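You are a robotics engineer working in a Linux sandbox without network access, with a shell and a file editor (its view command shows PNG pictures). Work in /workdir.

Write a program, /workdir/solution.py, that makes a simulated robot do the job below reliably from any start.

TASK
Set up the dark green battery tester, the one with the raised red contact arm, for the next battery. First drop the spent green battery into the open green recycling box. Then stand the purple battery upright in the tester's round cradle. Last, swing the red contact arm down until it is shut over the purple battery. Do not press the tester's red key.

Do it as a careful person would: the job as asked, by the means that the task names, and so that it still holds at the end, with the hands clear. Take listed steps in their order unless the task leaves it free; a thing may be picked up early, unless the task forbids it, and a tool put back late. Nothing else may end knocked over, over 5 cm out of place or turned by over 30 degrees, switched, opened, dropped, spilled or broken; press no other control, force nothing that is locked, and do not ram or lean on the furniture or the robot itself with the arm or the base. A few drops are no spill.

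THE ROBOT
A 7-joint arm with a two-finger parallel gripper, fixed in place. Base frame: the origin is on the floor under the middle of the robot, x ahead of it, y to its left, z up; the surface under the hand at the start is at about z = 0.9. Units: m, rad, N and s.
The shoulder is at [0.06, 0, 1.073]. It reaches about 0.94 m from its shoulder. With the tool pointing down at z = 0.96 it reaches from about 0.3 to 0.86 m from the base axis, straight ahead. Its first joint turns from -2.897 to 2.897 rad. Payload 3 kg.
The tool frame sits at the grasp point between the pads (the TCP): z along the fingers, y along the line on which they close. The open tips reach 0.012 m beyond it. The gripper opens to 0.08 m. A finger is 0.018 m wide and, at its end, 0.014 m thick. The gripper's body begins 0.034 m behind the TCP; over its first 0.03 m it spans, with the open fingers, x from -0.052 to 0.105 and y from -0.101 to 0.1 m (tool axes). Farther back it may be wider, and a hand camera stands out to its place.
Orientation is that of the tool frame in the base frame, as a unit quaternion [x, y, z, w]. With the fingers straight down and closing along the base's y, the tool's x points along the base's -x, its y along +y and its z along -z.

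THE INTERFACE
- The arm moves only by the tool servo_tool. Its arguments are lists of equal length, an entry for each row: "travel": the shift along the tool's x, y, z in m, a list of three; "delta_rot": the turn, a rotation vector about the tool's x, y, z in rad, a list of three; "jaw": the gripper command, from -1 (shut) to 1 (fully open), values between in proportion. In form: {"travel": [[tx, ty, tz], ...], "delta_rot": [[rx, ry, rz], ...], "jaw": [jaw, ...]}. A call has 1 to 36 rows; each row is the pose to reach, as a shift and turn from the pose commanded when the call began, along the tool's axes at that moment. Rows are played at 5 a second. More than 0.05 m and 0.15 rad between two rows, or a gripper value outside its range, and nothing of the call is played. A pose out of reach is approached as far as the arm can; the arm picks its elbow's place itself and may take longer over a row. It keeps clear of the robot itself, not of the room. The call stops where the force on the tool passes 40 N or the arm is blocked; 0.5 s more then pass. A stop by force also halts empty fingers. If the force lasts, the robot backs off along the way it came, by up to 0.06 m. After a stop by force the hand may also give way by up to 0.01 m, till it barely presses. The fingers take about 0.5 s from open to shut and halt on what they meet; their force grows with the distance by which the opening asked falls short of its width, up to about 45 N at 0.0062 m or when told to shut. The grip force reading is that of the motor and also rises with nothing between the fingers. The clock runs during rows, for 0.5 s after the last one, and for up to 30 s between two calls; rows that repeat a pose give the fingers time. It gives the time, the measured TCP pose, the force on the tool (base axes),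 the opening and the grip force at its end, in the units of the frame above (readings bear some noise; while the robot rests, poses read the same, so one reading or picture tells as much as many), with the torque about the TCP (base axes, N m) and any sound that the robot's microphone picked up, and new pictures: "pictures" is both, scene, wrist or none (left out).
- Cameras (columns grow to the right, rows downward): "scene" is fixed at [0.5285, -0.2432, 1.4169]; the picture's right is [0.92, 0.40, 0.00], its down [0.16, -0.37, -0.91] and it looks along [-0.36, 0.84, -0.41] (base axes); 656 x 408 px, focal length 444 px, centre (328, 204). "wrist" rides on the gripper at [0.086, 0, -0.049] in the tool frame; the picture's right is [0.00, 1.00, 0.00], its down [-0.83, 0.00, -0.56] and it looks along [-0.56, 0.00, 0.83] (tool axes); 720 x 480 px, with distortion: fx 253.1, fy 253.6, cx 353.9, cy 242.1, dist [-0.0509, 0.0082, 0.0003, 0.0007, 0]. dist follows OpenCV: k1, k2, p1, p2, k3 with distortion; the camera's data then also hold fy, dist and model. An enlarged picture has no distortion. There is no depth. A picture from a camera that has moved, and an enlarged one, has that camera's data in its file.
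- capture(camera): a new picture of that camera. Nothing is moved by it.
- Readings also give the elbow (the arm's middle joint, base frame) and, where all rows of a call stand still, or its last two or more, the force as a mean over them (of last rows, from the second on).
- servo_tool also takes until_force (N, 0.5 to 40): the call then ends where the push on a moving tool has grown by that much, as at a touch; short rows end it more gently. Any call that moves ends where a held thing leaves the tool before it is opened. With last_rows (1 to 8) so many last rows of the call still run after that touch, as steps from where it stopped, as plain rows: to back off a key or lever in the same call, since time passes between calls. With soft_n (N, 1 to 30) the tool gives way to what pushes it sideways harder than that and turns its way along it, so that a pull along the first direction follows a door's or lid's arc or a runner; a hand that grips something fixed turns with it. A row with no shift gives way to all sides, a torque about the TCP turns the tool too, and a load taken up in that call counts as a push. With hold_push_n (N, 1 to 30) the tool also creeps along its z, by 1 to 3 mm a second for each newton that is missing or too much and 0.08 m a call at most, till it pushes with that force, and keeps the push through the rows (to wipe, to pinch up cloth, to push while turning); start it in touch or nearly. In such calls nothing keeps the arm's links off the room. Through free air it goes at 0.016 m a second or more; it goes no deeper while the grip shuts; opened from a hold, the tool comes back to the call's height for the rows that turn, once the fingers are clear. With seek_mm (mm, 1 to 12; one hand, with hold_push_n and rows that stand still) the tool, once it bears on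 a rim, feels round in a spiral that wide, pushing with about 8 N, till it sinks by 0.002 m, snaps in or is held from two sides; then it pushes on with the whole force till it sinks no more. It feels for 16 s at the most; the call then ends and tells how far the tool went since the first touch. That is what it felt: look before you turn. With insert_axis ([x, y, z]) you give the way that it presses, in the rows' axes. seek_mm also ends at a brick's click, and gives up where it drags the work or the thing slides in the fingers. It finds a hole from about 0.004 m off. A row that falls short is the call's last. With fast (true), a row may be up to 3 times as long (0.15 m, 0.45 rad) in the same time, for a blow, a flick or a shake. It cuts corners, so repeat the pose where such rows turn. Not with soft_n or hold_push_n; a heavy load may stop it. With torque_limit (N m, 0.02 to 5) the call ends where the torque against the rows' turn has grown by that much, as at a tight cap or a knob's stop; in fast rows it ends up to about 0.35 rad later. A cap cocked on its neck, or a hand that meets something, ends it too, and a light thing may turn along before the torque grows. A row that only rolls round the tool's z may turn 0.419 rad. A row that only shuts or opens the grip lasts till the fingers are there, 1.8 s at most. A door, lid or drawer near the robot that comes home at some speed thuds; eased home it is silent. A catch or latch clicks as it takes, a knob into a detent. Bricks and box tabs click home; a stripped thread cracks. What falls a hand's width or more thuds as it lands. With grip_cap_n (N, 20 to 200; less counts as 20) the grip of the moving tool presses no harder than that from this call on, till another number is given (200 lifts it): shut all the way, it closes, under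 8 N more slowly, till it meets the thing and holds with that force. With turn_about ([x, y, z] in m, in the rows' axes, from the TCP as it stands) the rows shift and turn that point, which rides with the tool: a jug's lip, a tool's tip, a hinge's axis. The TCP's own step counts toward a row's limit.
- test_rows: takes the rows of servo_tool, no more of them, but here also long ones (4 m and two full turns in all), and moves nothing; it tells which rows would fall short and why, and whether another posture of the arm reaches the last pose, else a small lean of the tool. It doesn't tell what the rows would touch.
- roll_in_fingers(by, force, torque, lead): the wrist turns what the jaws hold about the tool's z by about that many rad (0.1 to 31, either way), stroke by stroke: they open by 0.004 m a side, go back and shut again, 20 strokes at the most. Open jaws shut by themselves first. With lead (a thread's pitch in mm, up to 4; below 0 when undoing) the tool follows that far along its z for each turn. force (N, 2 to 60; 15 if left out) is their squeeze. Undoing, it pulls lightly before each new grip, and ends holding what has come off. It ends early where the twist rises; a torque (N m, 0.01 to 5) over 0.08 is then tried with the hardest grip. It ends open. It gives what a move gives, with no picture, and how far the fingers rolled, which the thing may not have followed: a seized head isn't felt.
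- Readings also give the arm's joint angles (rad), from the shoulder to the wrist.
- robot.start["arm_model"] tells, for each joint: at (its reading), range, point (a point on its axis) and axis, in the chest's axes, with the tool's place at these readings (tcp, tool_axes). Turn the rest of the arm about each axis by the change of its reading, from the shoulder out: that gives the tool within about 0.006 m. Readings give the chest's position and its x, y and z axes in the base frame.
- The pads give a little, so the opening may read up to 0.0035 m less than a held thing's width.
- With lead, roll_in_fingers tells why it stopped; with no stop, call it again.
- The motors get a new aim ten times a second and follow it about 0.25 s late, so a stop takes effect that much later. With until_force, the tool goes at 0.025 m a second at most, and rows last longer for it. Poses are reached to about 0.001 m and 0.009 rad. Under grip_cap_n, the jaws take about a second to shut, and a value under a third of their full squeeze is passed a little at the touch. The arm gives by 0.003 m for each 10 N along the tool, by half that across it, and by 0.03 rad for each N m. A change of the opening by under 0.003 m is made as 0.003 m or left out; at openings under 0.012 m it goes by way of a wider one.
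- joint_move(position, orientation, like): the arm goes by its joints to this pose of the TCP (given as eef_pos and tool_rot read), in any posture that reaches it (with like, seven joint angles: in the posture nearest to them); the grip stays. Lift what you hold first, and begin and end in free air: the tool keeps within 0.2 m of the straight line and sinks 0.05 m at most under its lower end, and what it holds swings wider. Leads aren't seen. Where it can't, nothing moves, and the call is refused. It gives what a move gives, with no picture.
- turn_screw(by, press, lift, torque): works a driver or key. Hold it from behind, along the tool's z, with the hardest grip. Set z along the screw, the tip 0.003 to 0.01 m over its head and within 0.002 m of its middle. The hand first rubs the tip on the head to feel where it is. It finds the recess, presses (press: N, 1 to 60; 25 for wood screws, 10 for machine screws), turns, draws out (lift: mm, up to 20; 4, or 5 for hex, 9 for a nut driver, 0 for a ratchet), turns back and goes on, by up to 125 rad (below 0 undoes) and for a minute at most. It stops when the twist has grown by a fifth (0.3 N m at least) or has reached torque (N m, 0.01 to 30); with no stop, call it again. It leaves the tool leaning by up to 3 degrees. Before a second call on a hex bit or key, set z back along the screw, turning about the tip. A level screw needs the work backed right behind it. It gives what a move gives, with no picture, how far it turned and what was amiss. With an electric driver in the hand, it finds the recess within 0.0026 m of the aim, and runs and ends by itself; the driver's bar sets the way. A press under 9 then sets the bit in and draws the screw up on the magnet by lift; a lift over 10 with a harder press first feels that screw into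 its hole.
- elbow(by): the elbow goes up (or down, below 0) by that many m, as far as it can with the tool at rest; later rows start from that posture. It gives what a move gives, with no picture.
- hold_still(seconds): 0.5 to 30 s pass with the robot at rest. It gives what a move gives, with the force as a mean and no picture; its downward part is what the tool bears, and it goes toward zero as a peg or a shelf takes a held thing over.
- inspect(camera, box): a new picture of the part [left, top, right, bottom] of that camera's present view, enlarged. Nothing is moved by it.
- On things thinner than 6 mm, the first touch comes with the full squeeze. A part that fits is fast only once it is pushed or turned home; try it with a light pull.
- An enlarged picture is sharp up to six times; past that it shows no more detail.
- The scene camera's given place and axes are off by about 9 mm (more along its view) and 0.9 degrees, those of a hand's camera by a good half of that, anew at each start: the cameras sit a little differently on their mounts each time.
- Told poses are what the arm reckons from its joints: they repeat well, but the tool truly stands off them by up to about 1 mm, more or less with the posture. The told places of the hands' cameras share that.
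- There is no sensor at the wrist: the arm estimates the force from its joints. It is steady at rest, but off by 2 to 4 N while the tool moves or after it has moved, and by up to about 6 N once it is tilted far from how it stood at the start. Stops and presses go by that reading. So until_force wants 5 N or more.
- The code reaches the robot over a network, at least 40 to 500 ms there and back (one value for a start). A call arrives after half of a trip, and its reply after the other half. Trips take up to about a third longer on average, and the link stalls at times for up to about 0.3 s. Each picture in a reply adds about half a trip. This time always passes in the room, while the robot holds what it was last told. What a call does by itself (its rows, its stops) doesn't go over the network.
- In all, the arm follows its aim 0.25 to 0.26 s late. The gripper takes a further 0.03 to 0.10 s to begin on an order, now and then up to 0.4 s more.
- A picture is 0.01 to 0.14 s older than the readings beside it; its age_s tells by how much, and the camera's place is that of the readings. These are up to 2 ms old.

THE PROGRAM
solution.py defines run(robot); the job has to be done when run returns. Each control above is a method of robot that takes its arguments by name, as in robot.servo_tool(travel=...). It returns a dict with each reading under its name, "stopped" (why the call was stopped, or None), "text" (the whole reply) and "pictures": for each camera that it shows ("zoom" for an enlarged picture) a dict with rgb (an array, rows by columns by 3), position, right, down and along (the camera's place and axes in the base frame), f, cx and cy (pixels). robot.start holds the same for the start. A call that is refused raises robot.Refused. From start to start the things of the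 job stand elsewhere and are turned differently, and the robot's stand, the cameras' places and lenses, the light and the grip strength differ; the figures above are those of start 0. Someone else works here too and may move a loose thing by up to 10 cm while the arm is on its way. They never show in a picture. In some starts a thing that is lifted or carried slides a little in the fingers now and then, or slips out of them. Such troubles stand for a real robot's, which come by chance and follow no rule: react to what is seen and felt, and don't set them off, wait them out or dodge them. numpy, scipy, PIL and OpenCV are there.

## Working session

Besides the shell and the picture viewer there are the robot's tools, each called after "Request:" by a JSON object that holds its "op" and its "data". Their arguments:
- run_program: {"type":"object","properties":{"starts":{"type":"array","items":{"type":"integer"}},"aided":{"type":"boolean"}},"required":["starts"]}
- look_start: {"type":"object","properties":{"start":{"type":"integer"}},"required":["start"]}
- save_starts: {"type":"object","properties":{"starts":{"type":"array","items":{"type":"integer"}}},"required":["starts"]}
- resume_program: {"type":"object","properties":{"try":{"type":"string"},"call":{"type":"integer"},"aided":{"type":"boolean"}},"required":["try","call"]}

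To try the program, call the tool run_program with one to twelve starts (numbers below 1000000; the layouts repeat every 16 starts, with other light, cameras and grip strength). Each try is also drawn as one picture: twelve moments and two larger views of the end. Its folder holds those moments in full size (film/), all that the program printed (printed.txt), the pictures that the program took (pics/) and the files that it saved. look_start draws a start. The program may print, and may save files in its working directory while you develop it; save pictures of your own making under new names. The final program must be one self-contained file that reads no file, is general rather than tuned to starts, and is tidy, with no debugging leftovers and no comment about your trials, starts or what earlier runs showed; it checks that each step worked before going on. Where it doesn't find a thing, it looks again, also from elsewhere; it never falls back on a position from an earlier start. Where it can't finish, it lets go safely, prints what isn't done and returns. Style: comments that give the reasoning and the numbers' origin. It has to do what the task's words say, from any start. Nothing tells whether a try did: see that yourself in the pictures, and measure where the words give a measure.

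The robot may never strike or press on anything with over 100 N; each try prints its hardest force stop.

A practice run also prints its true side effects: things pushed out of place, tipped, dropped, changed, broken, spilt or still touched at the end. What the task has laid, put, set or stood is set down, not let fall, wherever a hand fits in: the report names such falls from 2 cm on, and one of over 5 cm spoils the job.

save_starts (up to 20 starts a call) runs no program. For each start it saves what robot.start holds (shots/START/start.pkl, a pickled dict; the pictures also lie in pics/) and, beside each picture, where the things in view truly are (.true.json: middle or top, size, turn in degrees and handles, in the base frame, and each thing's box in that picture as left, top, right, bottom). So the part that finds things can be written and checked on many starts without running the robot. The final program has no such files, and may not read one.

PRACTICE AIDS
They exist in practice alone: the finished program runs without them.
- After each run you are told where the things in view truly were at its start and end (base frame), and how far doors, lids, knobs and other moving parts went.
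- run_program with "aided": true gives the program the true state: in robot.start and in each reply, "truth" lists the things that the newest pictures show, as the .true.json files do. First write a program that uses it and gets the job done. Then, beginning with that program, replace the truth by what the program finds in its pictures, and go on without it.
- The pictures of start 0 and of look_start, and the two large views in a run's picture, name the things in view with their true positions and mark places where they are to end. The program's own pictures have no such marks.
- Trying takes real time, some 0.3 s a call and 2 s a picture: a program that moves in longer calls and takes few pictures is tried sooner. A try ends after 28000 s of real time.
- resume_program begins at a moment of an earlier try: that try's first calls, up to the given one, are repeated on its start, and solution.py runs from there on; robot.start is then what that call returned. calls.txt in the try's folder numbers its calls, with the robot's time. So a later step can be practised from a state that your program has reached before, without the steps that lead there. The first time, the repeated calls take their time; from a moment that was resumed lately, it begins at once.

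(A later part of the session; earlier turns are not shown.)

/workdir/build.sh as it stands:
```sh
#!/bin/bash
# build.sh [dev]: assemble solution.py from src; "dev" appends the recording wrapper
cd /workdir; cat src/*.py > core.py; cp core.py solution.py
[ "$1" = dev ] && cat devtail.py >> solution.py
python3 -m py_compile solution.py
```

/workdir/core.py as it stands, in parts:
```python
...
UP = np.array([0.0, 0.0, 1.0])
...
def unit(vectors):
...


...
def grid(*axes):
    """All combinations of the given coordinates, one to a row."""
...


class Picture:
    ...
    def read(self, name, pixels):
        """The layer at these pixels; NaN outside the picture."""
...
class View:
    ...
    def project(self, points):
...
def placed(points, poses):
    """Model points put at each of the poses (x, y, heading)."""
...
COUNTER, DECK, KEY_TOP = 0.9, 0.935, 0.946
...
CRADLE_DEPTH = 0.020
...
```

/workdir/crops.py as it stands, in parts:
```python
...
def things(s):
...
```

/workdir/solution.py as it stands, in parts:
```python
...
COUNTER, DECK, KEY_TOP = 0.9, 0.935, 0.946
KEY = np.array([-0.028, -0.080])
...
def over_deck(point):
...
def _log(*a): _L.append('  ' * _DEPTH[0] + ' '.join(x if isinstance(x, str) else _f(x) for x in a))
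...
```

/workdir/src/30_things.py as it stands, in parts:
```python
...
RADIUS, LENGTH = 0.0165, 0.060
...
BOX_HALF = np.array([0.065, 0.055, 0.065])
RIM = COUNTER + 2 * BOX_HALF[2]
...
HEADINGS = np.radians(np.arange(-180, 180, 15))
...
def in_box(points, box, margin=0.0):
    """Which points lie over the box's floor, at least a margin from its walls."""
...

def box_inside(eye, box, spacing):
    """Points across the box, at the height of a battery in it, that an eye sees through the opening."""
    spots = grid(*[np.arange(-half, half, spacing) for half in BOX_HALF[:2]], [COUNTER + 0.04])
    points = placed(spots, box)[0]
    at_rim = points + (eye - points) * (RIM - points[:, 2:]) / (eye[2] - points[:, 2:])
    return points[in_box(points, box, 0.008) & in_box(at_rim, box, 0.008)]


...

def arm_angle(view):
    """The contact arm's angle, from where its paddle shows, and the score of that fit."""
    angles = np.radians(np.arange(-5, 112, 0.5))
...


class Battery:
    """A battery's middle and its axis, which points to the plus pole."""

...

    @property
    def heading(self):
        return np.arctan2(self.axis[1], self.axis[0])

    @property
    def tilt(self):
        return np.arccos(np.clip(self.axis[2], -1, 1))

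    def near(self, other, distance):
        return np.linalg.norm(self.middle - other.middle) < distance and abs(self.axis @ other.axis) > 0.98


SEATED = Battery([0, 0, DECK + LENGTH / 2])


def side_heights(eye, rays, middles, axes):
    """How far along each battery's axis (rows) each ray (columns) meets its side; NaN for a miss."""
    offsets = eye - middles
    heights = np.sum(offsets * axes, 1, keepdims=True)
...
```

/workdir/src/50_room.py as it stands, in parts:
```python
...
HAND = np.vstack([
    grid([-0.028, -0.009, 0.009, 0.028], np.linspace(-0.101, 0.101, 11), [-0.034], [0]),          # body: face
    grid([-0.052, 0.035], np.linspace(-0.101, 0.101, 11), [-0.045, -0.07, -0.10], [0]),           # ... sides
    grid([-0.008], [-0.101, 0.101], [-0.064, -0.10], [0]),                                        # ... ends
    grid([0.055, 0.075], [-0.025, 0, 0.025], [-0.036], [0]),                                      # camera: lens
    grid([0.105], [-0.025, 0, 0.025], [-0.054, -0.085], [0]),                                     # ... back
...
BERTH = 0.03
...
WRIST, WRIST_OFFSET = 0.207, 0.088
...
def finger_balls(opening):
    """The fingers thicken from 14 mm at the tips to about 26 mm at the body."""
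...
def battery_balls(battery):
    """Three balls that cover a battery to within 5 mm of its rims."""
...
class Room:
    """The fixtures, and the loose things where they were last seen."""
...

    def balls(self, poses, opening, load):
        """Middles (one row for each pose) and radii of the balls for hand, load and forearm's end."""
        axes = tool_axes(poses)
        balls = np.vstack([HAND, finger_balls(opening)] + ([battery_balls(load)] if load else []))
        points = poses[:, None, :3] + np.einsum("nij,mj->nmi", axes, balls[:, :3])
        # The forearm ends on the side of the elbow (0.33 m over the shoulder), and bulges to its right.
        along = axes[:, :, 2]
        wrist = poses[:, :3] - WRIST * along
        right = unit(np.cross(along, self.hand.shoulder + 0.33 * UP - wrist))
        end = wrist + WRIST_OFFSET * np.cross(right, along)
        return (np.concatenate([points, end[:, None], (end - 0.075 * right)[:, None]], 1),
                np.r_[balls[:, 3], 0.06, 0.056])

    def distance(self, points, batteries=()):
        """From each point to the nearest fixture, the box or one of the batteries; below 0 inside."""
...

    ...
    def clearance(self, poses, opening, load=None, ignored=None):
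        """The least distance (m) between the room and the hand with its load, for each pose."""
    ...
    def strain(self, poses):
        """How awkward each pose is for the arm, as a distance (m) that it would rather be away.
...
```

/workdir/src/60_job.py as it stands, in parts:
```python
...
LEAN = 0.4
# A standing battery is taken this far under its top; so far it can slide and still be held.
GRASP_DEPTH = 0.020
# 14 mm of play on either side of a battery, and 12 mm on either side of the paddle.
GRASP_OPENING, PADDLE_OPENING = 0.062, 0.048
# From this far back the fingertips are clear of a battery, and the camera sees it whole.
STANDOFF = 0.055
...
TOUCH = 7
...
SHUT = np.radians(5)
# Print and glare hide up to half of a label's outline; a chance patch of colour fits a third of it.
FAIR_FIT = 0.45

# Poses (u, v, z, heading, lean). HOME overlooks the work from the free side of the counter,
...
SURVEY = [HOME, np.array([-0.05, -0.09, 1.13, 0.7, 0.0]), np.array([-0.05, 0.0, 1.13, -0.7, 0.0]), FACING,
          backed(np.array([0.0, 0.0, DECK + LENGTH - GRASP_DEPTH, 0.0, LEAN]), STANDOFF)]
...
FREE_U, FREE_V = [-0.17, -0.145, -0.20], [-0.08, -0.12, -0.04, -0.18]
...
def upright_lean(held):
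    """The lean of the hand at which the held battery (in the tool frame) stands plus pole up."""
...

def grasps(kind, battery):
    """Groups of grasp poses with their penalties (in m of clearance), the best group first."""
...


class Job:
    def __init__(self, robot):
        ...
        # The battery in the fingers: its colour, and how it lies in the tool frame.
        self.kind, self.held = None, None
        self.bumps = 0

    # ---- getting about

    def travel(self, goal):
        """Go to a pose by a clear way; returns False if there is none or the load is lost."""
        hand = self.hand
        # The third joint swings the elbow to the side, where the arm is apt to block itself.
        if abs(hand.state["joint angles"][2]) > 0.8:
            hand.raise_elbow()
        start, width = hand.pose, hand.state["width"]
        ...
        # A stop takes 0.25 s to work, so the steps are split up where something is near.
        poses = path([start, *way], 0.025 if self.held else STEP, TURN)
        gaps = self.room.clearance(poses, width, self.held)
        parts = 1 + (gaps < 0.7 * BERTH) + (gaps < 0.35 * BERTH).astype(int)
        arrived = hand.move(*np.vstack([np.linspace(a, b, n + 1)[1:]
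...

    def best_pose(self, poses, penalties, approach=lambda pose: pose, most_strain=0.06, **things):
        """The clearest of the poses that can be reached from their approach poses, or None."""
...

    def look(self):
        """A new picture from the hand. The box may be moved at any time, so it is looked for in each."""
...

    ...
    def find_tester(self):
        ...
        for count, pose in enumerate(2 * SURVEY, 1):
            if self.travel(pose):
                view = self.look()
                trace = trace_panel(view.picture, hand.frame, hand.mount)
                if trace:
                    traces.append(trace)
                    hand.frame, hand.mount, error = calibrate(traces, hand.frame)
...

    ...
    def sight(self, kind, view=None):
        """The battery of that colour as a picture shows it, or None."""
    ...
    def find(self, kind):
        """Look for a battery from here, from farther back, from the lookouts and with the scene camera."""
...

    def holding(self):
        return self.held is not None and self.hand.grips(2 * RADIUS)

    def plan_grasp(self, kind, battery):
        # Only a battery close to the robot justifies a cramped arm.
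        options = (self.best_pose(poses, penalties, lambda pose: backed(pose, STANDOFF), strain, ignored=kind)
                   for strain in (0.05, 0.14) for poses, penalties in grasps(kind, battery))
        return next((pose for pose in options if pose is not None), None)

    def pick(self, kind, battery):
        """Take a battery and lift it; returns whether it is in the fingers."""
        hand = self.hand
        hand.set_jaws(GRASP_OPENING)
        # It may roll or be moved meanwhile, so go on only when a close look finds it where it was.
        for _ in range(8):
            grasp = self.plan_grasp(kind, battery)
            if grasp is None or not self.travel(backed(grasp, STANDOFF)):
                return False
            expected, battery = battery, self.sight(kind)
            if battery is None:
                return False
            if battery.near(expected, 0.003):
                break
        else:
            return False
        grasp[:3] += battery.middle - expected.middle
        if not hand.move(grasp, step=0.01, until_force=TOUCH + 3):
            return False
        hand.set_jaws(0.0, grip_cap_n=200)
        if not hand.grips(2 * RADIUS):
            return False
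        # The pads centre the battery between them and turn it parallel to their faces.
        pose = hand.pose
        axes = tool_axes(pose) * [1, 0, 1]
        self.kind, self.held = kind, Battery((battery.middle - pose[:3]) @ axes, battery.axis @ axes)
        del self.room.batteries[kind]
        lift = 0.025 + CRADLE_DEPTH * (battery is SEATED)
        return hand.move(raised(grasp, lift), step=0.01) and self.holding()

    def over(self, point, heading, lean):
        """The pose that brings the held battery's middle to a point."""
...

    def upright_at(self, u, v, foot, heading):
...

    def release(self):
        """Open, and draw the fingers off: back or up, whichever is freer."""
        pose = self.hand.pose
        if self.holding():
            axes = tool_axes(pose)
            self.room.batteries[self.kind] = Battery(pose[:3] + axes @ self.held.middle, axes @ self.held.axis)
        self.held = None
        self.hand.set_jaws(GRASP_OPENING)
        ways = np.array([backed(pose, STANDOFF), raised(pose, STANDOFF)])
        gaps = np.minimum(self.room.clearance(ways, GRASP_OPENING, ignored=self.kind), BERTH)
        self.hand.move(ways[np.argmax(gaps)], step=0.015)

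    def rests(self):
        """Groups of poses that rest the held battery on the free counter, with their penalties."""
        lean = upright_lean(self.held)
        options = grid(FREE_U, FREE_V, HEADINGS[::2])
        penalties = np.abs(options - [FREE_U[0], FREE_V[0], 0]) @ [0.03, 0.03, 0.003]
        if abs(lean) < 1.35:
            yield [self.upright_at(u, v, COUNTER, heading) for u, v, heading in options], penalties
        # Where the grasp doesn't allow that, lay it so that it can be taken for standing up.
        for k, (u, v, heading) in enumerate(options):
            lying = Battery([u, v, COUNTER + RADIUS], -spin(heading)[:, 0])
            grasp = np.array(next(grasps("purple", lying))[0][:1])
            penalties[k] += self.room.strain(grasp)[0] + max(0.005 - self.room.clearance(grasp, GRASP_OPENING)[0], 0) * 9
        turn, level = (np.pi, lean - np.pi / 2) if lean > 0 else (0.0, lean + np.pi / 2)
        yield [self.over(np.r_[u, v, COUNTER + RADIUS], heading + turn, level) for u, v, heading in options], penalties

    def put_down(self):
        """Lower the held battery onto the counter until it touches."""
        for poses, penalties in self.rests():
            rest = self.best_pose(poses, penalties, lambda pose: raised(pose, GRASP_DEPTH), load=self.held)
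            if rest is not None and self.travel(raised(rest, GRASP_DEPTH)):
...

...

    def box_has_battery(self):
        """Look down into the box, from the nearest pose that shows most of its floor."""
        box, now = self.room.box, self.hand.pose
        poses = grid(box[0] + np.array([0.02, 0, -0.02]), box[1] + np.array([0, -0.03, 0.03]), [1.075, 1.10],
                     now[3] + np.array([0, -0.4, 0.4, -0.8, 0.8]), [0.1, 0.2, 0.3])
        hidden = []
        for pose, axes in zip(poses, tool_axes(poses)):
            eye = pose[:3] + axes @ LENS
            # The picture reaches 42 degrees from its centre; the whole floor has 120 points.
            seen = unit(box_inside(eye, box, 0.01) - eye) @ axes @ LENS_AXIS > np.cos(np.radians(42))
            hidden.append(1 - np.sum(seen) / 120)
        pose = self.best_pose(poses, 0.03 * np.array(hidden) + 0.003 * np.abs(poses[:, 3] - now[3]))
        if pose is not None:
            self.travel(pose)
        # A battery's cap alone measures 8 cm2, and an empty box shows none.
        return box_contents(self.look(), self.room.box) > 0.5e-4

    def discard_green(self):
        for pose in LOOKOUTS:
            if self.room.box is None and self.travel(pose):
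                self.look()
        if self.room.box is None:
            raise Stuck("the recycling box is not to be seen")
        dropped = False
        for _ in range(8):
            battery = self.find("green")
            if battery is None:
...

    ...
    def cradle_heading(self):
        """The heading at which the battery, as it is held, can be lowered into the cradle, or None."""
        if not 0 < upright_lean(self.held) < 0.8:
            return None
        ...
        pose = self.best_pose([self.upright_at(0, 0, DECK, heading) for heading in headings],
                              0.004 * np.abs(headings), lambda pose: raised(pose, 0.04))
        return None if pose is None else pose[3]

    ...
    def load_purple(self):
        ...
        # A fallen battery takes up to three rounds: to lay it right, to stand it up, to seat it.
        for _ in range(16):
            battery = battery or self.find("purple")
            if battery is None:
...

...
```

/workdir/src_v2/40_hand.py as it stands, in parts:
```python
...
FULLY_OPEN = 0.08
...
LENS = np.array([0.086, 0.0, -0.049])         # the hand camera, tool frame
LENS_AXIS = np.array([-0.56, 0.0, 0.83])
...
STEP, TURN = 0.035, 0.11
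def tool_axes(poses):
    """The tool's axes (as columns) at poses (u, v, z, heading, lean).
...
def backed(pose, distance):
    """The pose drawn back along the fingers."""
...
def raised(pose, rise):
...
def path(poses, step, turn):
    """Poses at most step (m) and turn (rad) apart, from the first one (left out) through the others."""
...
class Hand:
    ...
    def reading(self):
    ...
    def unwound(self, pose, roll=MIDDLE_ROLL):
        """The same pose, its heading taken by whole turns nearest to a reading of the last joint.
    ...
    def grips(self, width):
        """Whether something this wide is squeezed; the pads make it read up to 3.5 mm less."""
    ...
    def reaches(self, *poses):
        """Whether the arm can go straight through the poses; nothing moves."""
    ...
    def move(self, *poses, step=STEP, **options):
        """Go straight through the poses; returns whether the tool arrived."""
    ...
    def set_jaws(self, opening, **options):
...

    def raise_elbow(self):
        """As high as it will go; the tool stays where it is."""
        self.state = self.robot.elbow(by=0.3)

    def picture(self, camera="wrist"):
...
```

```bash
cd /workdir && python3 - <<'E'
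p='src/40_hand.py'; s=open(p).read()
s=s.replace('''    def raise_elbow(self):
        """As high as it will go; the tool stays where it is."""
        self.state = self.robot.elbow(by=0.3)
''','''    @property
    def swivelled(self):
        """Whether the third joint has swung the elbow to the side, where it is apt to meet things."""
        return abs(self.state["joint angles"][2]) > 0.8

    def raise_elbow(self):
        """As high as it will go; the tool stays where it is."""
        self.state = self.robot.elbow(by=0.3)

    def square_shoulder(self):
        """Let the first joint take over the third's turn. With the upper arm upright the two share
        an axis, so the tool hardly moves; straight moves can't get across this posture."""
        first, second, third, *others = self.state["joint angles"]
        if abs(second) < 0.25:
            self.state = self.robot.joint_move(position=self.state["eef_pos"], orientation=self.state["tool_rot"],
                                               like=[first + third, 0, 0, *others])
            self.aim = self.reading()
''')
open(p,'w').write(s)

p='src/50_room.py'; s=open(p).read()
a=s.index('    def balls(self'); b=s.index('    def distance')
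s=s[:a]+'''    def balls(self, poses, opening, load):
        """Middles (one row for each pose) and radii of the balls for hand, load and forearm."""
        axes = tool_axes(poses)
        balls = np.vstack([HAND, finger_balls(opening)] + ([battery_balls(load)] if load else []))
        points = poses[:, None, :3] + np.einsum("nij,mj->nmi", axes, balls[:, :3])
        # The forearm ends on the side of the elbow (0.33 m over the shoulder), and bulges to its right.
        along, elbow = axes[:, :, 2], self.hand.shoulder + 0.33 * UP
        wrist = poses[:, :3] - WRIST * along
        right = unit(np.cross(along, elbow - wrist))
        end = wrist + WRIST_OFFSET * np.cross(right, along)
        forearm = [end, end - 0.075 * right] + [end + k * unit(elbow - end) - 0.03 * right for k in (0.08, 0.16, 0.24)]
        return np.concatenate([points, np.stack(forearm, 1)], 1), np.r_[balls[:, 3], [0.058] * len(forearm)]

'''+s[b:]
open(p,'w').write(s)

p='src/30_things.py'; s=open(p).read()
a=s.index('def box_inside'); b=s.index('def arm_angle')
s=s[:a]+'''def box_spots(box, spacing):
    """Points across the box, at the height of a battery in it."""
    return placed(grid(*[np.arange(0.008 - half, half - 0.008, spacing) for half in BOX_HALF[:2]], [COUNTER + 0.04]),
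                  box)[0]


def through_opening(eye, box, points):
    """Which points in the box an eye sees through its opening."""
    return in_box(points + (eye - points) * (RIM - points[:, 2:]) / (eye[2] - points[:, 2:]), box, 0.008)


def box_contents(view, box):
    """The area (m2) of bare metal or white print seen inside the box, whose walls are all green."""
    spots = box_spots(box, 0.002)
    pixels = view.project(spots[through_opening(view.place, box, spots)])
    # The pale fingers fill the picture from 80 rows under its centre on.
    return np.nansum(view.picture.read("grey", pixels[pixels[:, 1] < view.centre[1] + 80])) * 0.002 ** 2


'''+s[b:]
open(p,'w').write(s)

p='src/60_job.py'; s=open(p).read()
s=s.replace('''# 14 mm of play on either side of a battery, and 12 mm on either side of the paddle.
GRASP_OPENING, PADDLE_OPENING = 0.062, 0.048''','''# 10 mm of play on either side of a battery, and 12 mm on either side of the paddle.
GRASP_OPENING, PADDLE_OPENING = 0.054, 0.048''')
a=s.index('def grasps(kind'); b=s.index('class Job')
s=s[:a]+'''def standing_up_grasp(battery, lean=0.45, skew=0.0):
    """Taken near its plus pole with the hand leaning over that pole, a lying battery stands up when
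    the hand leans back by a quarter turn less that lean; the gripper's body then clears the counter."""
    return np.r_[battery.middle + 0.016 * battery.axis + LYING_GRASP * UP, battery.heading + np.pi + skew, lean]


def grasps(kind, battery):
    """Groups of grasp poses, the best first, with their penalties (in m of clearance) and opening."""
    leans = [0, 0.25, -0.25, 0.5, -0.5, 0.75, -0.75, -1.0]
    if battery.tilt < 0.5:
        options = grid(HEADINGS, [LEAN, 0.33, *leans], [GRASP_DEPTH, 0.013])
        yield ([np.r_[battery.middle + (LENGTH / 2 - depth) * UP, heading, lean] for heading, lean, depth in options],
               np.abs(options - [0, LEAN, GRASP_DEPTH]) @ [0.002, 0.05, 0.7], GRASP_OPENING)
        return
    # The closing pads turn a battery that lies a little askew, which helps in tight places.
    skews, middle = [0, 0.3, -0.3], battery.middle + LYING_GRASP * UP
    options = grid([0, np.pi], skews, leans, [0, 0.016, -0.016])
    poses = [np.r_[middle + shift * battery.axis, battery.heading + turn + skew, lean]
             for turn, skew, lean, shift in options]
    penalties = np.abs(options) @ [0.0003, 0.01, 0.008, 0.2]
    if kind == "purple":
        options = grid([0.45, 0.55, 0.7, 0.35, 0.28], skews)
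        poses += [standing_up_grasp(battery, lean, skew) for lean, skew in options]
        penalties = np.r_[penalties + 0.03, np.abs(options - [0.45, 0]) @ [0.03, 0.01]]
    yield poses, penalties, GRASP_OPENING
    # One that lies close along something is taken by its ends.
    options = grid([-np.pi / 2, np.pi / 2], [0, 0.15, -0.15], leans)
    yield ([np.r_[middle, battery.heading + turn + skew, lean] for turn, skew, lean in options],
           np.abs(options) @ [0, 0.02, 0.008], FULLY_OPEN)


'''+s[b:]
s=s.replace('''GRASP_DEPTH = 0.020
''','''GRASP_DEPTH = 0.020
# This far over a lying battery's axis, the fingertips stay 7 mm off what it lies on.
LYING_GRASP = 0.003
''',1)
s=s.replace('''        self.kind, self.held = None, None
        self.bumps = 0
''','''        self.kind, self.held = None, None
        # Blocked moves, and failed tries at the step in hand; after those, other poses get a chance.
        self.bumps, self.setbacks, self.random = 0, 0, np.random.default_rng(0)
''')
s=s.replace('''        # The third joint swings the elbow to the side, where the arm is apt to block itself.
        if abs(hand.state["joint angles"][2]) > 0.8:
''','''        if hand.swivelled:
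''')
s=s.replace('''        poses = path([start, *way], 0.025 if self.held else STEP, TURN)
        gaps = self.room.clearance(poses, width, self.held)
        parts = 1 + (gaps < 0.7 * BERTH) + (gaps < 0.35 * BERTH).astype(int)''','''        poses = path([start, *way], STEP, TURN)
        gaps = self.room.clearance(poses, width, self.held)
        parts = 1 + (gaps < 0.5 * BERTH) + (gaps < 0.25 * BERTH).astype(int)''')
a=s.index('    def best_pose'); b=s.index('    def look(self)')
s=s[:a]+'''    def best_pose(self, poses, penalties, opening=GRASP_OPENING, approach=lambda pose: pose, load=None, ignored=None):
        """The clearest of the poses that can be reached from their approach poses, or None."""
        hand, room = self.hand, self.room
        poses = np.array([hand.unwound(pose) for pose in poses])
        before = np.array([approach(pose) for pose in poses])
        gaps = np.minimum(room.clearance(before, opening, load, ignored), room.clearance(poses, opening, None, ignored))
        strains = np.maximum(room.strain(before), room.strain(poses))
        # Past half the berth, more clearance is worth nothing.
        costs = penalties + 0.5 * strains - np.minimum(gaps, BERTH / 2)
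        costs += self.random.uniform(0, 0.004 * self.setbacks, len(costs))
        order = [k for k in np.argsort(costs) if gaps[k] > 0.001 and strains[k] < MOST_STRAIN]
        return next((poses[k] for k in order[:30] if hand.reaches(before[k], poses[k])), None)

'''+s[b:]
s=s.replace('''# Print and glare hide up to half of a label's outline; a chance patch of colour fits a third of it.
FAIR_FIT = 0.45
''','''# A label in full view scores 0.6 to 0.95, a chance patch of its colour up to 0.4.
FAIR_FIT = 0.45
# More strain than this (see Room.strain) is not worth a try.
MOST_STRAIN = 0.14
''')
s=s.replace('''            if self.travel(pose):
                view = self.look()
                trace''','''            if self.travel(pose):
                if hand.swivelled and pose is SURVEY[1]:
                    hand.square_shoulder()
                view = self.look()
                trace''')
a=s.index('    def holding(self)'); b=s.index('    def over(self')
s=s[:a]+'''    def holding(self):
        return self.held is not None and self.hand.grips(LENGTH if self.held.axis[1] else 2 * RADIUS)

    def plan_grasp(self, kind, battery):
        """The best grasp pose and its opening, or None for both."""
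        for poses, penalties, opening in grasps(kind, battery):
            pose = self.best_pose(poses, penalties, opening, lambda pose: backed(pose, STANDOFF), ignored=kind)
            if pose is not None:
                return pose, opening
        return None, None

    def pick(self, kind, battery):
        """Take a battery and lift it; returns whether it is in the fingers."""
        hand = self.hand
        # It may roll or be moved meanwhile, so go on only when a close look finds it where it was.
        for _ in range(8):
            grasp, opening = self.plan_grasp(kind, battery)
            if grasp is None:
                return False
            hand.set_jaws(opening)
            if not self.travel(backed(grasp, STANDOFF)):
                return False
            expected, battery = battery, self.sight(kind)
            if battery is None:
                return False
            if battery.near(expected, 0.003):
                break
        else:
            return False
        grasp[:3] += battery.middle - expected.middle
        if not hand.move(grasp, step=0.01, until_force=TOUCH + 3):
            return False
        hand.set_jaws(0.0, grip_cap_n=200)
        # The pads centre the battery between them and turn it square to their faces.
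        pose = hand.pose
        axes = tool_axes(pose)
        axis = battery.axis @ axes * ([0, 1, 0] if opening == FULLY_OPEN else [1, 0, 1])
        self.kind, self.held = kind, Battery((battery.middle - pose[:3]) @ axes * [1, 0, 1], axis)
        if not self.holding():
            return False
        del self.room.batteries[kind]
        lift = 0.025 + CRADLE_DEPTH * (battery is SEATED)
        return hand.move(raised(grasp, lift), step=0.01) and self.holding()

'''+s[b:]
a=s.index('    def release(self)'); b=s.index('    def put_down')
s=s[:a]+'''    def release(self):
        """Open, and draw the fingers off: back or up, whichever is freer."""
        pose, opening = self.hand.pose, FULLY_OPEN if self.hand.state["width"] > 0.056 else GRASP_OPENING
        if self.holding():
            axes = tool_axes(pose)
            self.room.batteries[self.kind] = Battery(pose[:3] + axes @ self.held.middle, axes @ self.held.axis)
        self.held = None
        self.hand.set_jaws(opening)
        ways = np.array([backed(pose, STANDOFF), raised(pose, STANDOFF)])
        gaps = np.minimum(self.room.clearance(ways, opening, ignored=self.kind), BERTH)
        self.hand.move(ways[np.argmax(gaps)], step=0.015)

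    def rests(self):
        """Groups of poses that rest the held battery on the free counter, with their penalties."""
        room, axis, lean = self.room, self.held.axis, upright_lean(self.held)
        options = grid(FREE_U, FREE_V, HEADINGS[::2])
        penalties = np.abs(options - [FREE_U[0], FREE_V[0], 0]) @ [0.03, 0.03, 0.003]
        if not axis[1] and abs(lean) < 1.35:
            yield [self.upright_at(u, v, COUNTER, heading) for u, v, heading in options], penalties
        # Where the grasp doesn't allow that, lay it so that it can be taken for standing up.
        level = 0.0 if axis[1] else lean - np.sign(lean) * np.pi / 2
        poses = [self.over(np.r_[u, v, COUNTER + RADIUS], heading, level) for u, v, heading in options]
        next_grasps = np.array([standing_up_grasp(Battery([u, v, COUNTER + RADIUS], tool_axes(pose) @ axis))
                                for (u, v, _), pose in zip(options, poses)])
        pinched = room.clearance(next_grasps, GRASP_OPENING) < 0.005
        yield poses, penalties + room.strain(next_grasps) + 0.05 * pinched

'''+s[b:]
s=s.replace("self.best_pose(poses, penalties, lambda pose: raised(pose, GRASP_DEPTH), load=self.held)","self.best_pose(poses, penalties, approach=lambda pose: raised(pose, GRASP_DEPTH), load=self.held)")
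s=s.replace("0.004 * np.abs(headings), lambda pose: raised(pose, 0.04))","0.004 * np.abs(headings), approach=lambda pose: raised(pose, 0.04))")
s=s.replace('''        if not 0 < upright_lean(self.held) < 0.8:''','''        if self.held.axis[1] or not 0 < upright_lean(self.held) < 0.7:''')
s=s.replace('''        self.held = None
        hand.set_jaws(GRASP_OPENING)
        hand.move(raised(hand.pose, 0.01))''','''        self.held = None
        hand.set_jaws(min(hand.state["width"] + 0.02, FULLY_OPEN))
        hand.move(raised(hand.pose, 0.01))''')
a=s.index('    def box_has_battery'); b=s.index('    def discard_green')
s=s[:a]+'''    def box_has_battery(self):
        """Look down into the box, each time from the pose that shows most of what is yet unseen."""
        box, now = self.room.box, self.hand.pose
        poses = grid(box[0] + np.array([0.02, 0, -0.02]), box[1] + np.array([0, -0.03, 0.03]), [1.075, 1.10],
                     now[3] + np.array([0, -0.4, 0.4, -0.8, 0.8]), [0.0, 0.1, 0.2, 0.3])
        spots = box_spots(box, 0.01)

        def shown(pose):
            axes = tool_axes(pose)
            eye = pose[:3] + axes @ LENS
            # The picture reaches 42 degrees from its centre.
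            return through_opening(eye, box, spots) & (unit(spots - eye) @ axes @ LENS_AXIS > np.cos(np.radians(42)))

        for _ in range(3):
            gains = np.array([shown(pose).sum() for pose in poses])
            pose = self.best_pose(poses, 0.003 * np.abs(poses[:, 3] - now[3]) - 0.0003 * gains)
            if pose is not None:
                self.travel(pose)
            # A battery's cap alone measures 8 cm2, and an empty box shows none.
            if box_contents(self.look(), self.room.box) > 0.5e-4:
                return True
            spots = spots[~shown(self.hand.pose)]
        return False

'''+s[b:]
s=s.replace('''        dropped = False
        for _ in range(8):
            battery = self.find("green")''','''        dropped = False
        for self.setbacks in range(8):
            battery = self.find("green")''')
s=s.replace('''        for _ in range(16):
            battery = battery or''','''        for self.setbacks in range(16):
            battery = battery or''')
open(p,'w').write(s)
E
./build.sh dev; grep -n "setbacks" src/60_job.py
```

```text
84:        self.bumps, self.setbacks, self.random = 0, 0, np.random.default_rng(0)
120:        costs += self.random.uniform(0, 0.004 * self.setbacks, len(costs))
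378:        for self.setbacks in range(8):
457:        for self.setbacks in range(16):
```

```bash
cd /workdir && python3 - <<'E'
p='src/60_job.py'; s=open(p).read()
s=s.replace('''        # Blocked moves, and failed tries at the step in hand; after those, other poses get a chance.
        self.bumps, self.setbacks, self.random = 0, 0, np.random.default_rng(0)
''','''        # How many moves were blocked, and how many grasps in a row came to nothing.
        self.bumps, self.missed = 0, 0
''')
s=s.replace("        costs += self.random.uniform(0, 0.004 * self.setbacks, len(costs))\n","")
s=s.replace("for self.setbacks in range","for _ in range")
s=s.replace('''            pose = self.best_pose(poses, penalties, opening, lambda pose: backed(pose, STANDOFF), ignored=kind)
''','''            # After a miss the order is shuffled a little, so that the same try isn't made again.
            penalties += np.random.default_rng(self.missed).uniform(0, 0.008 * self.missed, len(poses))
            pose = self.best_pose(poses, penalties, opening, lambda pose: backed(pose, STANDOFF), ignored=kind)
''')
s=s.replace('''    def pick(self, kind, battery):
        """Take a battery and lift it; returns whether it is in the fingers."""
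        hand = self.hand
''','''    def grip(self, kind, battery):
        """Shut the fingers on a battery; returns whether they hold it."""
        hand = self.hand
''')
s=s.replace('''        if not self.holding():
            return False
        del self.room.batteries[kind]
        lift = 0.025 + CRADLE_DEPTH * (battery is SEATED)
        return hand.move(raised(grasp, lift), step=0.01) and self.holding()
''','''        return self.holding()

    def pick(self, kind, battery):
        """Take a battery and lift it; returns whether it is in the fingers."""
        if not self.grip(kind, battery):
            self.missed += 1
            return False
        self.missed = 0
        lift = 0.025 + CRADLE_DEPTH * (self.room.batteries.pop(kind) is SEATED)
        return self.hand.move(raised(self.hand.pose, lift), step=0.01) and self.holding()
''')
open(p,'w').write(s)
E
cat > inject.py <<'E'

# ---- injected drops (development only)
import os as _os
_rng = np.random.default_rng(int.from_bytes(_os.urandom(4), 'little'))
_budget = dict(green=GREEN_DROPS, purple=PURPLE_DROPS)
_pick = Job.pick
def _pick2(s, kind, battery):
    ok = _pick(s, kind, battery)
    if ok and _budget[kind] > 0 and (kind == 'green' or battery.tilt < .5):
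        _budget[kind] -= 1
        for _ in range(200):
            u, v = _rng.uniform([-.25, -.25], [.03, .10])
            lev = DECK + .01 if over_deck((u, v)) else COUNTER
            if np.hypot(u - KEY[0], v - KEY[1]) < .05: continue
            lean = float(np.clip(upright_lean(s.held) - _rng.choice([0, .6, .7, .8]), -.5, .45)) if battery.tilt < .5 else .2
            pose = s.hand.unwound(s.over(np.r_[u, v, lev + .05], _rng.uniform(-1.6, 1.6), lean))
            if s.room.clearance(pose, .075, s.held)[0] > .008 and s.room.strain(pose[None])[0] < .03: break
        _log('INJECT', kind, pose)
        if s.travel(pose):
            s.hand.set_jaws(0.075 if s.held.axis[1] else 0.045); s.hand.set_jaws(0.045); s.hand.move(raised(s.hand.pose, .02)); s.hand.set_jaws(0.0)
        return False
    return ok
Job.pick = _pick2
E
cat > inj.sh <<'E'
#!/bin/bash
./build.sh dev; sed "s/GREEN_DROPS/$1/; s/PURPLE_DROPS/$2/" inject.py >> solution.py
E
chmod +x inj.sh; ./inj.sh 2 3; cat summ.py; python3 -c "import solution"
```

```text
import sys,re,glob
for run in sorted(glob.glob(f'runs/{sys.argv[1]}_start*'),key=lambda r:int(r.split('start')[1])):
    L=open(run+'/log.txt').read().split('\n'); ev=[]
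    for l in L:
        s=l.strip()
        if 'STOP' in s and not 'changed by as much' in s: ev.append('STOP@'+re.search(r'#\d+',s)[0]+re.search(r'\[.*?\]',s)[0]+s.split('STOP')[1][16:50])
        elif s.startswith('>pick'): ev.append(s[1:].replace(' ax [0 0 1]',''))
        elif s.startswith(('>put_down','>let_go','>swing')): ev.append(s[1:].split()[0])
        elif s.startswith(('=travel False','=pick False','=seat ','=drop_into_box','=gauge_held False','=plan_grasp None')): ev.append(' '.join(s[1:].split()[:2]))
        elif s.startswith(('=box_contents','=arm_angle','=purple_in')): ev.append(s[1:].rsplit('(',1)[0])
        elif 'KEY' in s: ev.append('KEY')
        elif 'Error' in s: ev.append(s)
    print(run[5:],'|',' > '.join(ev),'|',open(run+'/printed.txt').read().strip()[-110:].split('\n')[-1])
```

Request:
{"op": "run_program", "data": {"starts": [154,11,14,15], "aided": true}}

```text
start 154: the program ran to its end; ended at 505 s after 369 calls; force stops 0; side effects: none; picture: runs/018_start154/film.png
truly, at the start (base frame, m): battery middle [0.16, 0.618, 0.965], turned -90.0 degrees; battery recycling box middle [0.157, 0.77, 0.965], turned -2.0 degrees; battery middle [0.418, 0.326, 0.93], turned 58.0 degrees; battery cradle top [0.16, 0.618, 0.935], turned 0.0 degrees; battery tester contact arm middle [0.16, 0.674, 1.052], turned to 105.0 degrees (shut 0.0, open 105.0); soap press lever middle [-0.08, 0.54, 1.217], turned to -0.0 degrees (shut 0.0, open 55.0); soap press ram middle [-0.08, 0.578, 1.051], slid to 0.0 (shut 0.0, open 0.037); soap press punch middle [-0.08, 0.578, 1.001], slid to -0.0 (shut 0.0, open 0.01); duster middle [-0.117, 0.809, 1.309], its own corners [[-0.225, 0.802, 1.238], [-0.016, 0.799, 1.242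], [-0.016, 0.817, 1.24], [-0.223, 0.82, 1.242]], 13% lying open; engraver head middle [-0.35, 0.639, 1.067], slid to 0.1 (shut -0.05, open 0.105); engraver start key middle [-0.34, 0.518, 0.977], slid to -0.0 (shut 0.0, open 0.003); engraver guard middle [-0.45, 0.605, 1.071], turned to -0.0 degrees (shut 0.0, open 95.0); soap bar middle [-0.033, 0.378, 0.913], turned 0.0 degrees; duster middle [-0.378, 0.809, 1.309], its own corners [[-0.484, 0.801, 1.233], [-0.28, 0.799, 1.247], [-0.279, 0.818, 1.237], [-0.485, 0.812, 1.249]], 13% lying open
truly, at the end (base frame, m): battery recycling box middle [0.157, 0.77, 0.965], turned -2.0 degrees; battery middle [0.16, 0.503, 0.93], turned 40.0 degrees; battery cradle top [0.16, 0.618, 0.935], turned 0.0 degrees; battery tester contact arm middle [0.16, 0.674, 1.052], turned to 105.0 degrees (shut 0.0, open 105.0); battery test key middle [0.24, 0.59, 0.942], slid to -0.0 (shut 0.0, open 0.003); light bulb middle [0.42, 0.518, 0.956], turned -90.0 degrees; soap press lever middle [-0.08, 0.54, 1.217], turned to -0.0 degrees (shut 0.0, open 55.0); soap bar middle [0.077, 0.378, 0.913], turned 0.0 degrees; light bulb middle [0.5, 0.518, 0.956], turned -90.0 degrees; soap press ram middle [-0.08, 0.578, 1.051], slid to 0.0 (shut 0.0, open 0.037); soap press punch middle [-0.08, 0.578, 1.001], slid to -0.0 (shut 0.0, open 0.01); soap bar middle [-0.033, 0.378, 0.913], turned 0.0 degrees; light bulb middle [0.58, 0.518, 0.956], turned -90.0 degrees; bulb test key middle [0.545, 0.633, 0.957], slid to -0.0 (shut 0.0, open 0.003)
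truly, parts that move: battery tester contact arm turns from 0 (shut) to 105 (open) degrees: 105 at the start, 105 to 105 on the way, 105 at the end; soap press lever turns from 0 (shut) to 55 (open) degrees: -0 at the start, -0 to -0 on the way, -0 at the end; soap press ram slides from 0 (shut) to 37 (open) mm: 0 at the start, 0 to 0 on the way, 0 at the end; soap press punch slides from 0 (shut) to 10 (open) mm: -0 at the start, -0 to -0 on the way, -0 at the end; engraver head slides from -50 (shut) to 105 (open) mm: 100 at the start, 100 to 100 on the way, 100 at the end; engraver start key slides from 0 (shut) to 3 (open) mm: -0 at the start, -0 to -0 on the way, -0 at the end; engraver guard turns from 0 (shut) to 95 (open) degrees: -0 at the start, -0 to -0 on the way, -0 at the end; battery test key slides from 0 (shut) to 3 (open) mm: -0 at the start, -0 to -0 on the way, -0 at the end
Stopped: the purple battery could not be seated.
Not done: stand the purple battery in the cradle; shut the contact arm.

start 11: the program ran to its end; ended at 405 s after 343 calls; force stops 0; side effects: none; picture: runs/018_start11/film.png
truly, at the start (base frame, m): battery middle [0.303, 0.501, 0.965], turned -135.0 degrees; battery recycling box middle [0.488, 0.536, 0.965], turned -37.0 degrees; battery middle [0.286, 0.317, 0.93], turned 131.0 degrees; battery cradle top [0.303, 0.501, 0.935], turned -45.0 degrees; battery tester contact arm middle [0.342, 0.54, 1.052], turned to 105.0 degrees (shut 0.0, open 105.0); soap press lever middle [0.078, 0.615, 1.217], turned to -0.0 degrees (shut 0.0, open 55.0); wax pot middle [0.316, 0.638, 1.545], turned -46.0 degrees; wax pot middle [0.398, 0.559, 1.545], turned -49.0 degrees; soap cube middle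 [0.502, 0.44, 1.533], turned -48.0 degrees; soap press ram middle [0.105, 0.642, 1.051], slid to 0.0 (shut 0.0, open 0.037); duster middle [0.242, 0.831, 1.309], its own corners [[0.16, 0.903, 1.238], [0.306, 0.753, 1.242], [0.319, 0.766, 1.24], [0.175, 0.915, 1.242]], 13% lying open; soap press punch middle [0.105, 0.642, 1.001], slid to -0.0 (shut 0.0, open 0.01); soap cube middle [0.571, 0.37, 1.533], turned -47.0 degrees; battery test key middle [0.339, 0.424, 0.942], slid to -0.0 (shut 0.0, open 0.003)
truly, at the end (base frame, m): battery recycling box middle [0.488, 0.536, 0.965], turned -37.0 degrees; battery middle [0.222, 0.419, 0.93], turned -14.0 degrees; battery cradle top [0.303, 0.501, 0.935], turned -45.0 degrees; battery tester contact arm middle [0.342, 0.54, 1.052], turned to 105.0 degrees (shut 0.0, open 105.0); battery test key middle [0.339, 0.424, 0.942], slid to -0.0 (shut 0.0, open 0.003); light bulb middle [0.416, 0.246, 0.956], turned -135.0 degrees; soap press lever middle [0.078, 0.615, 1.217], turned to -0.0 degrees (shut 0.0, open 55.0); light bulb middle [0.472, 0.19, 0.956], turned -135.0 degrees; soap bar middle [0.054, 0.409, 0.913], turned -45.0 degrees; soap press ram middle [0.105, 0.642, 1.051], slid to 0.0 (shut 0.0, open 0.037); soap press punch middle [0.105, 0.642, 1.001], slid to -0.0 (shut 0.0, open 0.01); soap cube middle [0.502, 0.44, 1.533], turned -48.0 degrees; wax pot middle [0.398, 0.559, 1.545], turned -49.0 degrees; light bulb middle [0.529, 0.133, 0.956], turned -135.0 degrees; bulb test key middle [0.585, 0.239, 0.957], slid to -0.0 (shut 0.0, open 0.003); soap bar middle [-0.023, 0.487, 0.913], turned -45.0 degrees
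truly, parts that move: battery tester contact arm turns from 0 (shut) to 105 (open) degrees: 105 at the start, 105 to 105 on the way, 105 at the end; soap press lever turns from 0 (shut) to 55 (open) degrees: -0 at the start, -0 to -0 on the way, -0 at the end; soap press ram slides from 0 (shut) to 37 (open) mm: 0 at the start, 0 to 0 on the way, 0 at the end; soap press punch slides from 0 (shut) to 10 (open) mm: -0 at the start, -0 to -0 on the way, -0 at the end; battery test key slides from 0 (shut) to 3 (open) mm: -0 at the start, -0 to -0 on the way, -0 at the end; bulb test key slides from 0 (shut) to 3 (open) mm: -0 at the start, -0 to -0 on the way, -0 at the end; engraver quill slides from 0 (shut) to 6 (open) mm: -0 at the start, -0 to -0 on the way, -0 at the end
Stopped: the purple battery could not be seated.
Not done: stand the purple battery in the cradle; shut the contact arm.

start 14: the program ran to its end; ended at 540 s after 358 calls; force stops 0; side effects: none; picture: runs/018_start14/film.png
truly, at the start (base frame, m): battery middle [0.232, 0.571, 0.965], turned -135.0 degrees; battery recycling box middle [0.388, 0.616, 0.965], turned -56.0 degrees; battery middle [0.173, 0.427, 0.93], turned -34.0 degrees; battery cradle top [0.232, 0.571, 0.935], turned -45.0 degrees; battery tester contact arm middle [0.271, 0.611, 1.052], turned to 105.0 degrees (shut 0.0, open 105.0); soap cube middle [0.431, 0.51, 1.533], turned -48.0 degrees; wax pot middle [0.328, 0.629, 1.545], turned -49.0 degrees; wax pot middle [0.245, 0.708, 1.545], turned -46.0 degrees; soap press lever middle [0.007, 0.686, 1.217], turned to -0.0 degrees (shut 0.0, open 55.0); light bulb middle [0.345, 0.317, 0.956], turned -135.0 degrees; battery test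 key middle [0.269, 0.495, 0.942], slid to -0.0 (shut 0.0, open 0.003); light bulb middle [0.402, 0.26, 0.956], turned -135.0 degrees; soap cube middle [0.64, 0.304, 1.533], turned -44.0 degrees; wax pot middle [0.165, 0.789, 1.545], turned -41.0 degrees
truly, at the end (base frame, m): battery recycling box middle [0.393, 0.62, 0.965], turned -56.0 degrees; battery middle [0.15, 0.487, 0.93], turned 49.0 degrees; battery cradle top [0.232, 0.571, 0.935], turned -45.0 degrees; battery tester contact arm middle [0.271, 0.611, 1.052], turned to 105.0 degrees (shut 0.0, open 105.0); battery test key middle [0.269, 0.495, 0.942], slid to -0.0 (shut 0.0, open 0.003); light bulb middle [0.345, 0.317, 0.956], turned -135.0 degrees; soap press lever middle [0.007, 0.686, 1.217], turned to -0.0 degrees (shut 0.0, open 55.0); light bulb middle [0.402, 0.26, 0.956], turned -135.0 degrees; soap bar middle [-0.022, 0.486, 0.913], turned -45.0 degrees; soap press ram middle [0.034, 0.713, 1.051], slid to 0.0 (shut 0.0, open 0.037); soap press punch middle [0.034, 0.713, 1.001], slid to -0.0 (shut 0.0, open 0.01); soap cube middle [0.431, 0.51, 1.533], turned -48.0 degrees; wax pot middle [0.328, 0.629, 1.545], turned -49.0 degrees; light bulb middle [0.458, 0.204, 0.956], turned -135.0 degrees; bulb test key middle [0.515, 0.31, 0.957], slid to -0.0 (shut 0.0, open 0.003); soap bar middle [-0.1, 0.564, 0.913], turned -45.0 degrees
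truly, parts that move: battery tester contact arm turns from 0 (shut) to 105 (open) degrees: 105 at the start, 105 to 105 on the way, 105 at the end; soap press lever turns from 0 (shut) to 55 (open) degrees: -0 at the start, -0 to -0 on the way, -0 at the end; battery test key slides from 0 (shut) to 3 (open) mm: -0 at the start, -0 to -0 on the way, -0 at the end; soap press ram slides from 0 (shut) to 37 (open) mm: 0 at the start, 0 to 0 on the way, 0 at the end; soap press punch slides from 0 (shut) to 10 (open) mm: -0 at the start, -0 to -0 on the way, -0 at the end; bulb test key slides from 0 (shut) to 3 (open) mm: -0 at the start, -0 to -0 on the way, -0 at the end
Stopped: the purple battery could not be seated.
Not done: stand the purple battery in the cradle; shut the contact arm.

start 15: the program ran to its end; ended at 75 s after 69 calls; force stops 0; side effects: none; picture: runs/018_start15/film.png
truly, at the start (base frame, m): battery middle [0.267, 0.536, 0.965], turned -135.0 degrees; battery recycling box middle [0.434, 0.588, 0.965], turned -45.0 degrees; battery middle [0.338, 0.198, 0.93], turned -161.0 degrees; battery cradle top [0.267, 0.536, 0.935], turned -45.0 degrees; battery tester contact arm middle [0.307, 0.576, 1.052], turned to 105.0 degrees (shut 0.0, open 105.0); light bulb middle [0.38, 0.281, 0.956], turned -135.0 degrees; soap press lever middle [0.042, 0.65, 1.217], turned to -0.0 degrees (shut 0.0, open 55.0); battery test key middle [0.304, 0.46, 0.942], slid to -0.0 (shut 0.0, open 0.003); light bulb middle [0.437, 0.225, 0.956], turned -135.0 degrees
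truly, at the end (base frame, m): battery middle [0.394, 0.338, 0.918], turned 142.0 degrees; battery recycling box middle [0.434, 0.588, 0.965], turned -45.0 degrees; battery middle [0.338, 0.198, 0.93], turned -161.0 degrees; battery cradle top [0.267, 0.536, 0.935], turned -45.0 degrees; battery tester contact arm middle [0.307, 0.576, 1.052], turned to 105.0 degrees (shut 0.0, open 105.0); battery test key middle [0.304, 0.46, 0.942], slid to -0.0 (shut 0.0, open 0.003); light bulb middle [0.38, 0.281, 0.956], turned -135.0 degrees; soap press lever middle [0.042, 0.65, 1.217], turned to -0.0 degrees (shut 0.0, open 55.0); light bulb middle [0.437, 0.225, 0.956], turned -135.0 degrees; soap press ram middle [0.069, 0.677, 1.051], slid to 0.0 (shut 0.0, open 0.037); soap bar middle [-0.008, 0.472, 0.913], turned -45.0 degrees; soap press punch middle [0.069, 0.677, 1.001], slid to -0.0 (shut 0.0, open 0.01); light bulb middle [0.494, 0.168, 0.956], turned -135.0 degrees; bulb test key middle [0.55, 0.274, 0.957], slid to -0.0 (shut 0.0, open 0.003)
truly, parts that move: battery tester contact arm turns from 0 (shut) to 105 (open) degrees: 105 at the start, 105 to 105 on the way, 105 at the end; soap press lever turns from 0 (shut) to 55 (open) degrees: -0 at the start, -0 to -0 on the way, -0 at the end; battery test key slides from 0 (shut) to 3 (open) mm: -0 at the start, -0 to -0 on the way, -0 at the end; soap press ram slides from 0 (shut) to 37 (open) mm: 0 at the start, 0 to 0 on the way, 0 at the end; soap press punch slides from 0 (shut) to 10 (open) mm: -0 at the start, -0 to -0 on the way, -0 at the end; bulb test key slides from 0 (shut) to 3 (open) mm: -0 at the start, -0 to -0 on the way, -0 at the end
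Stopped: the green battery could not be brought to the box.
Not done: drop the green battery into the box; stand the purple battery in the cradle; shut the contact arm.
```

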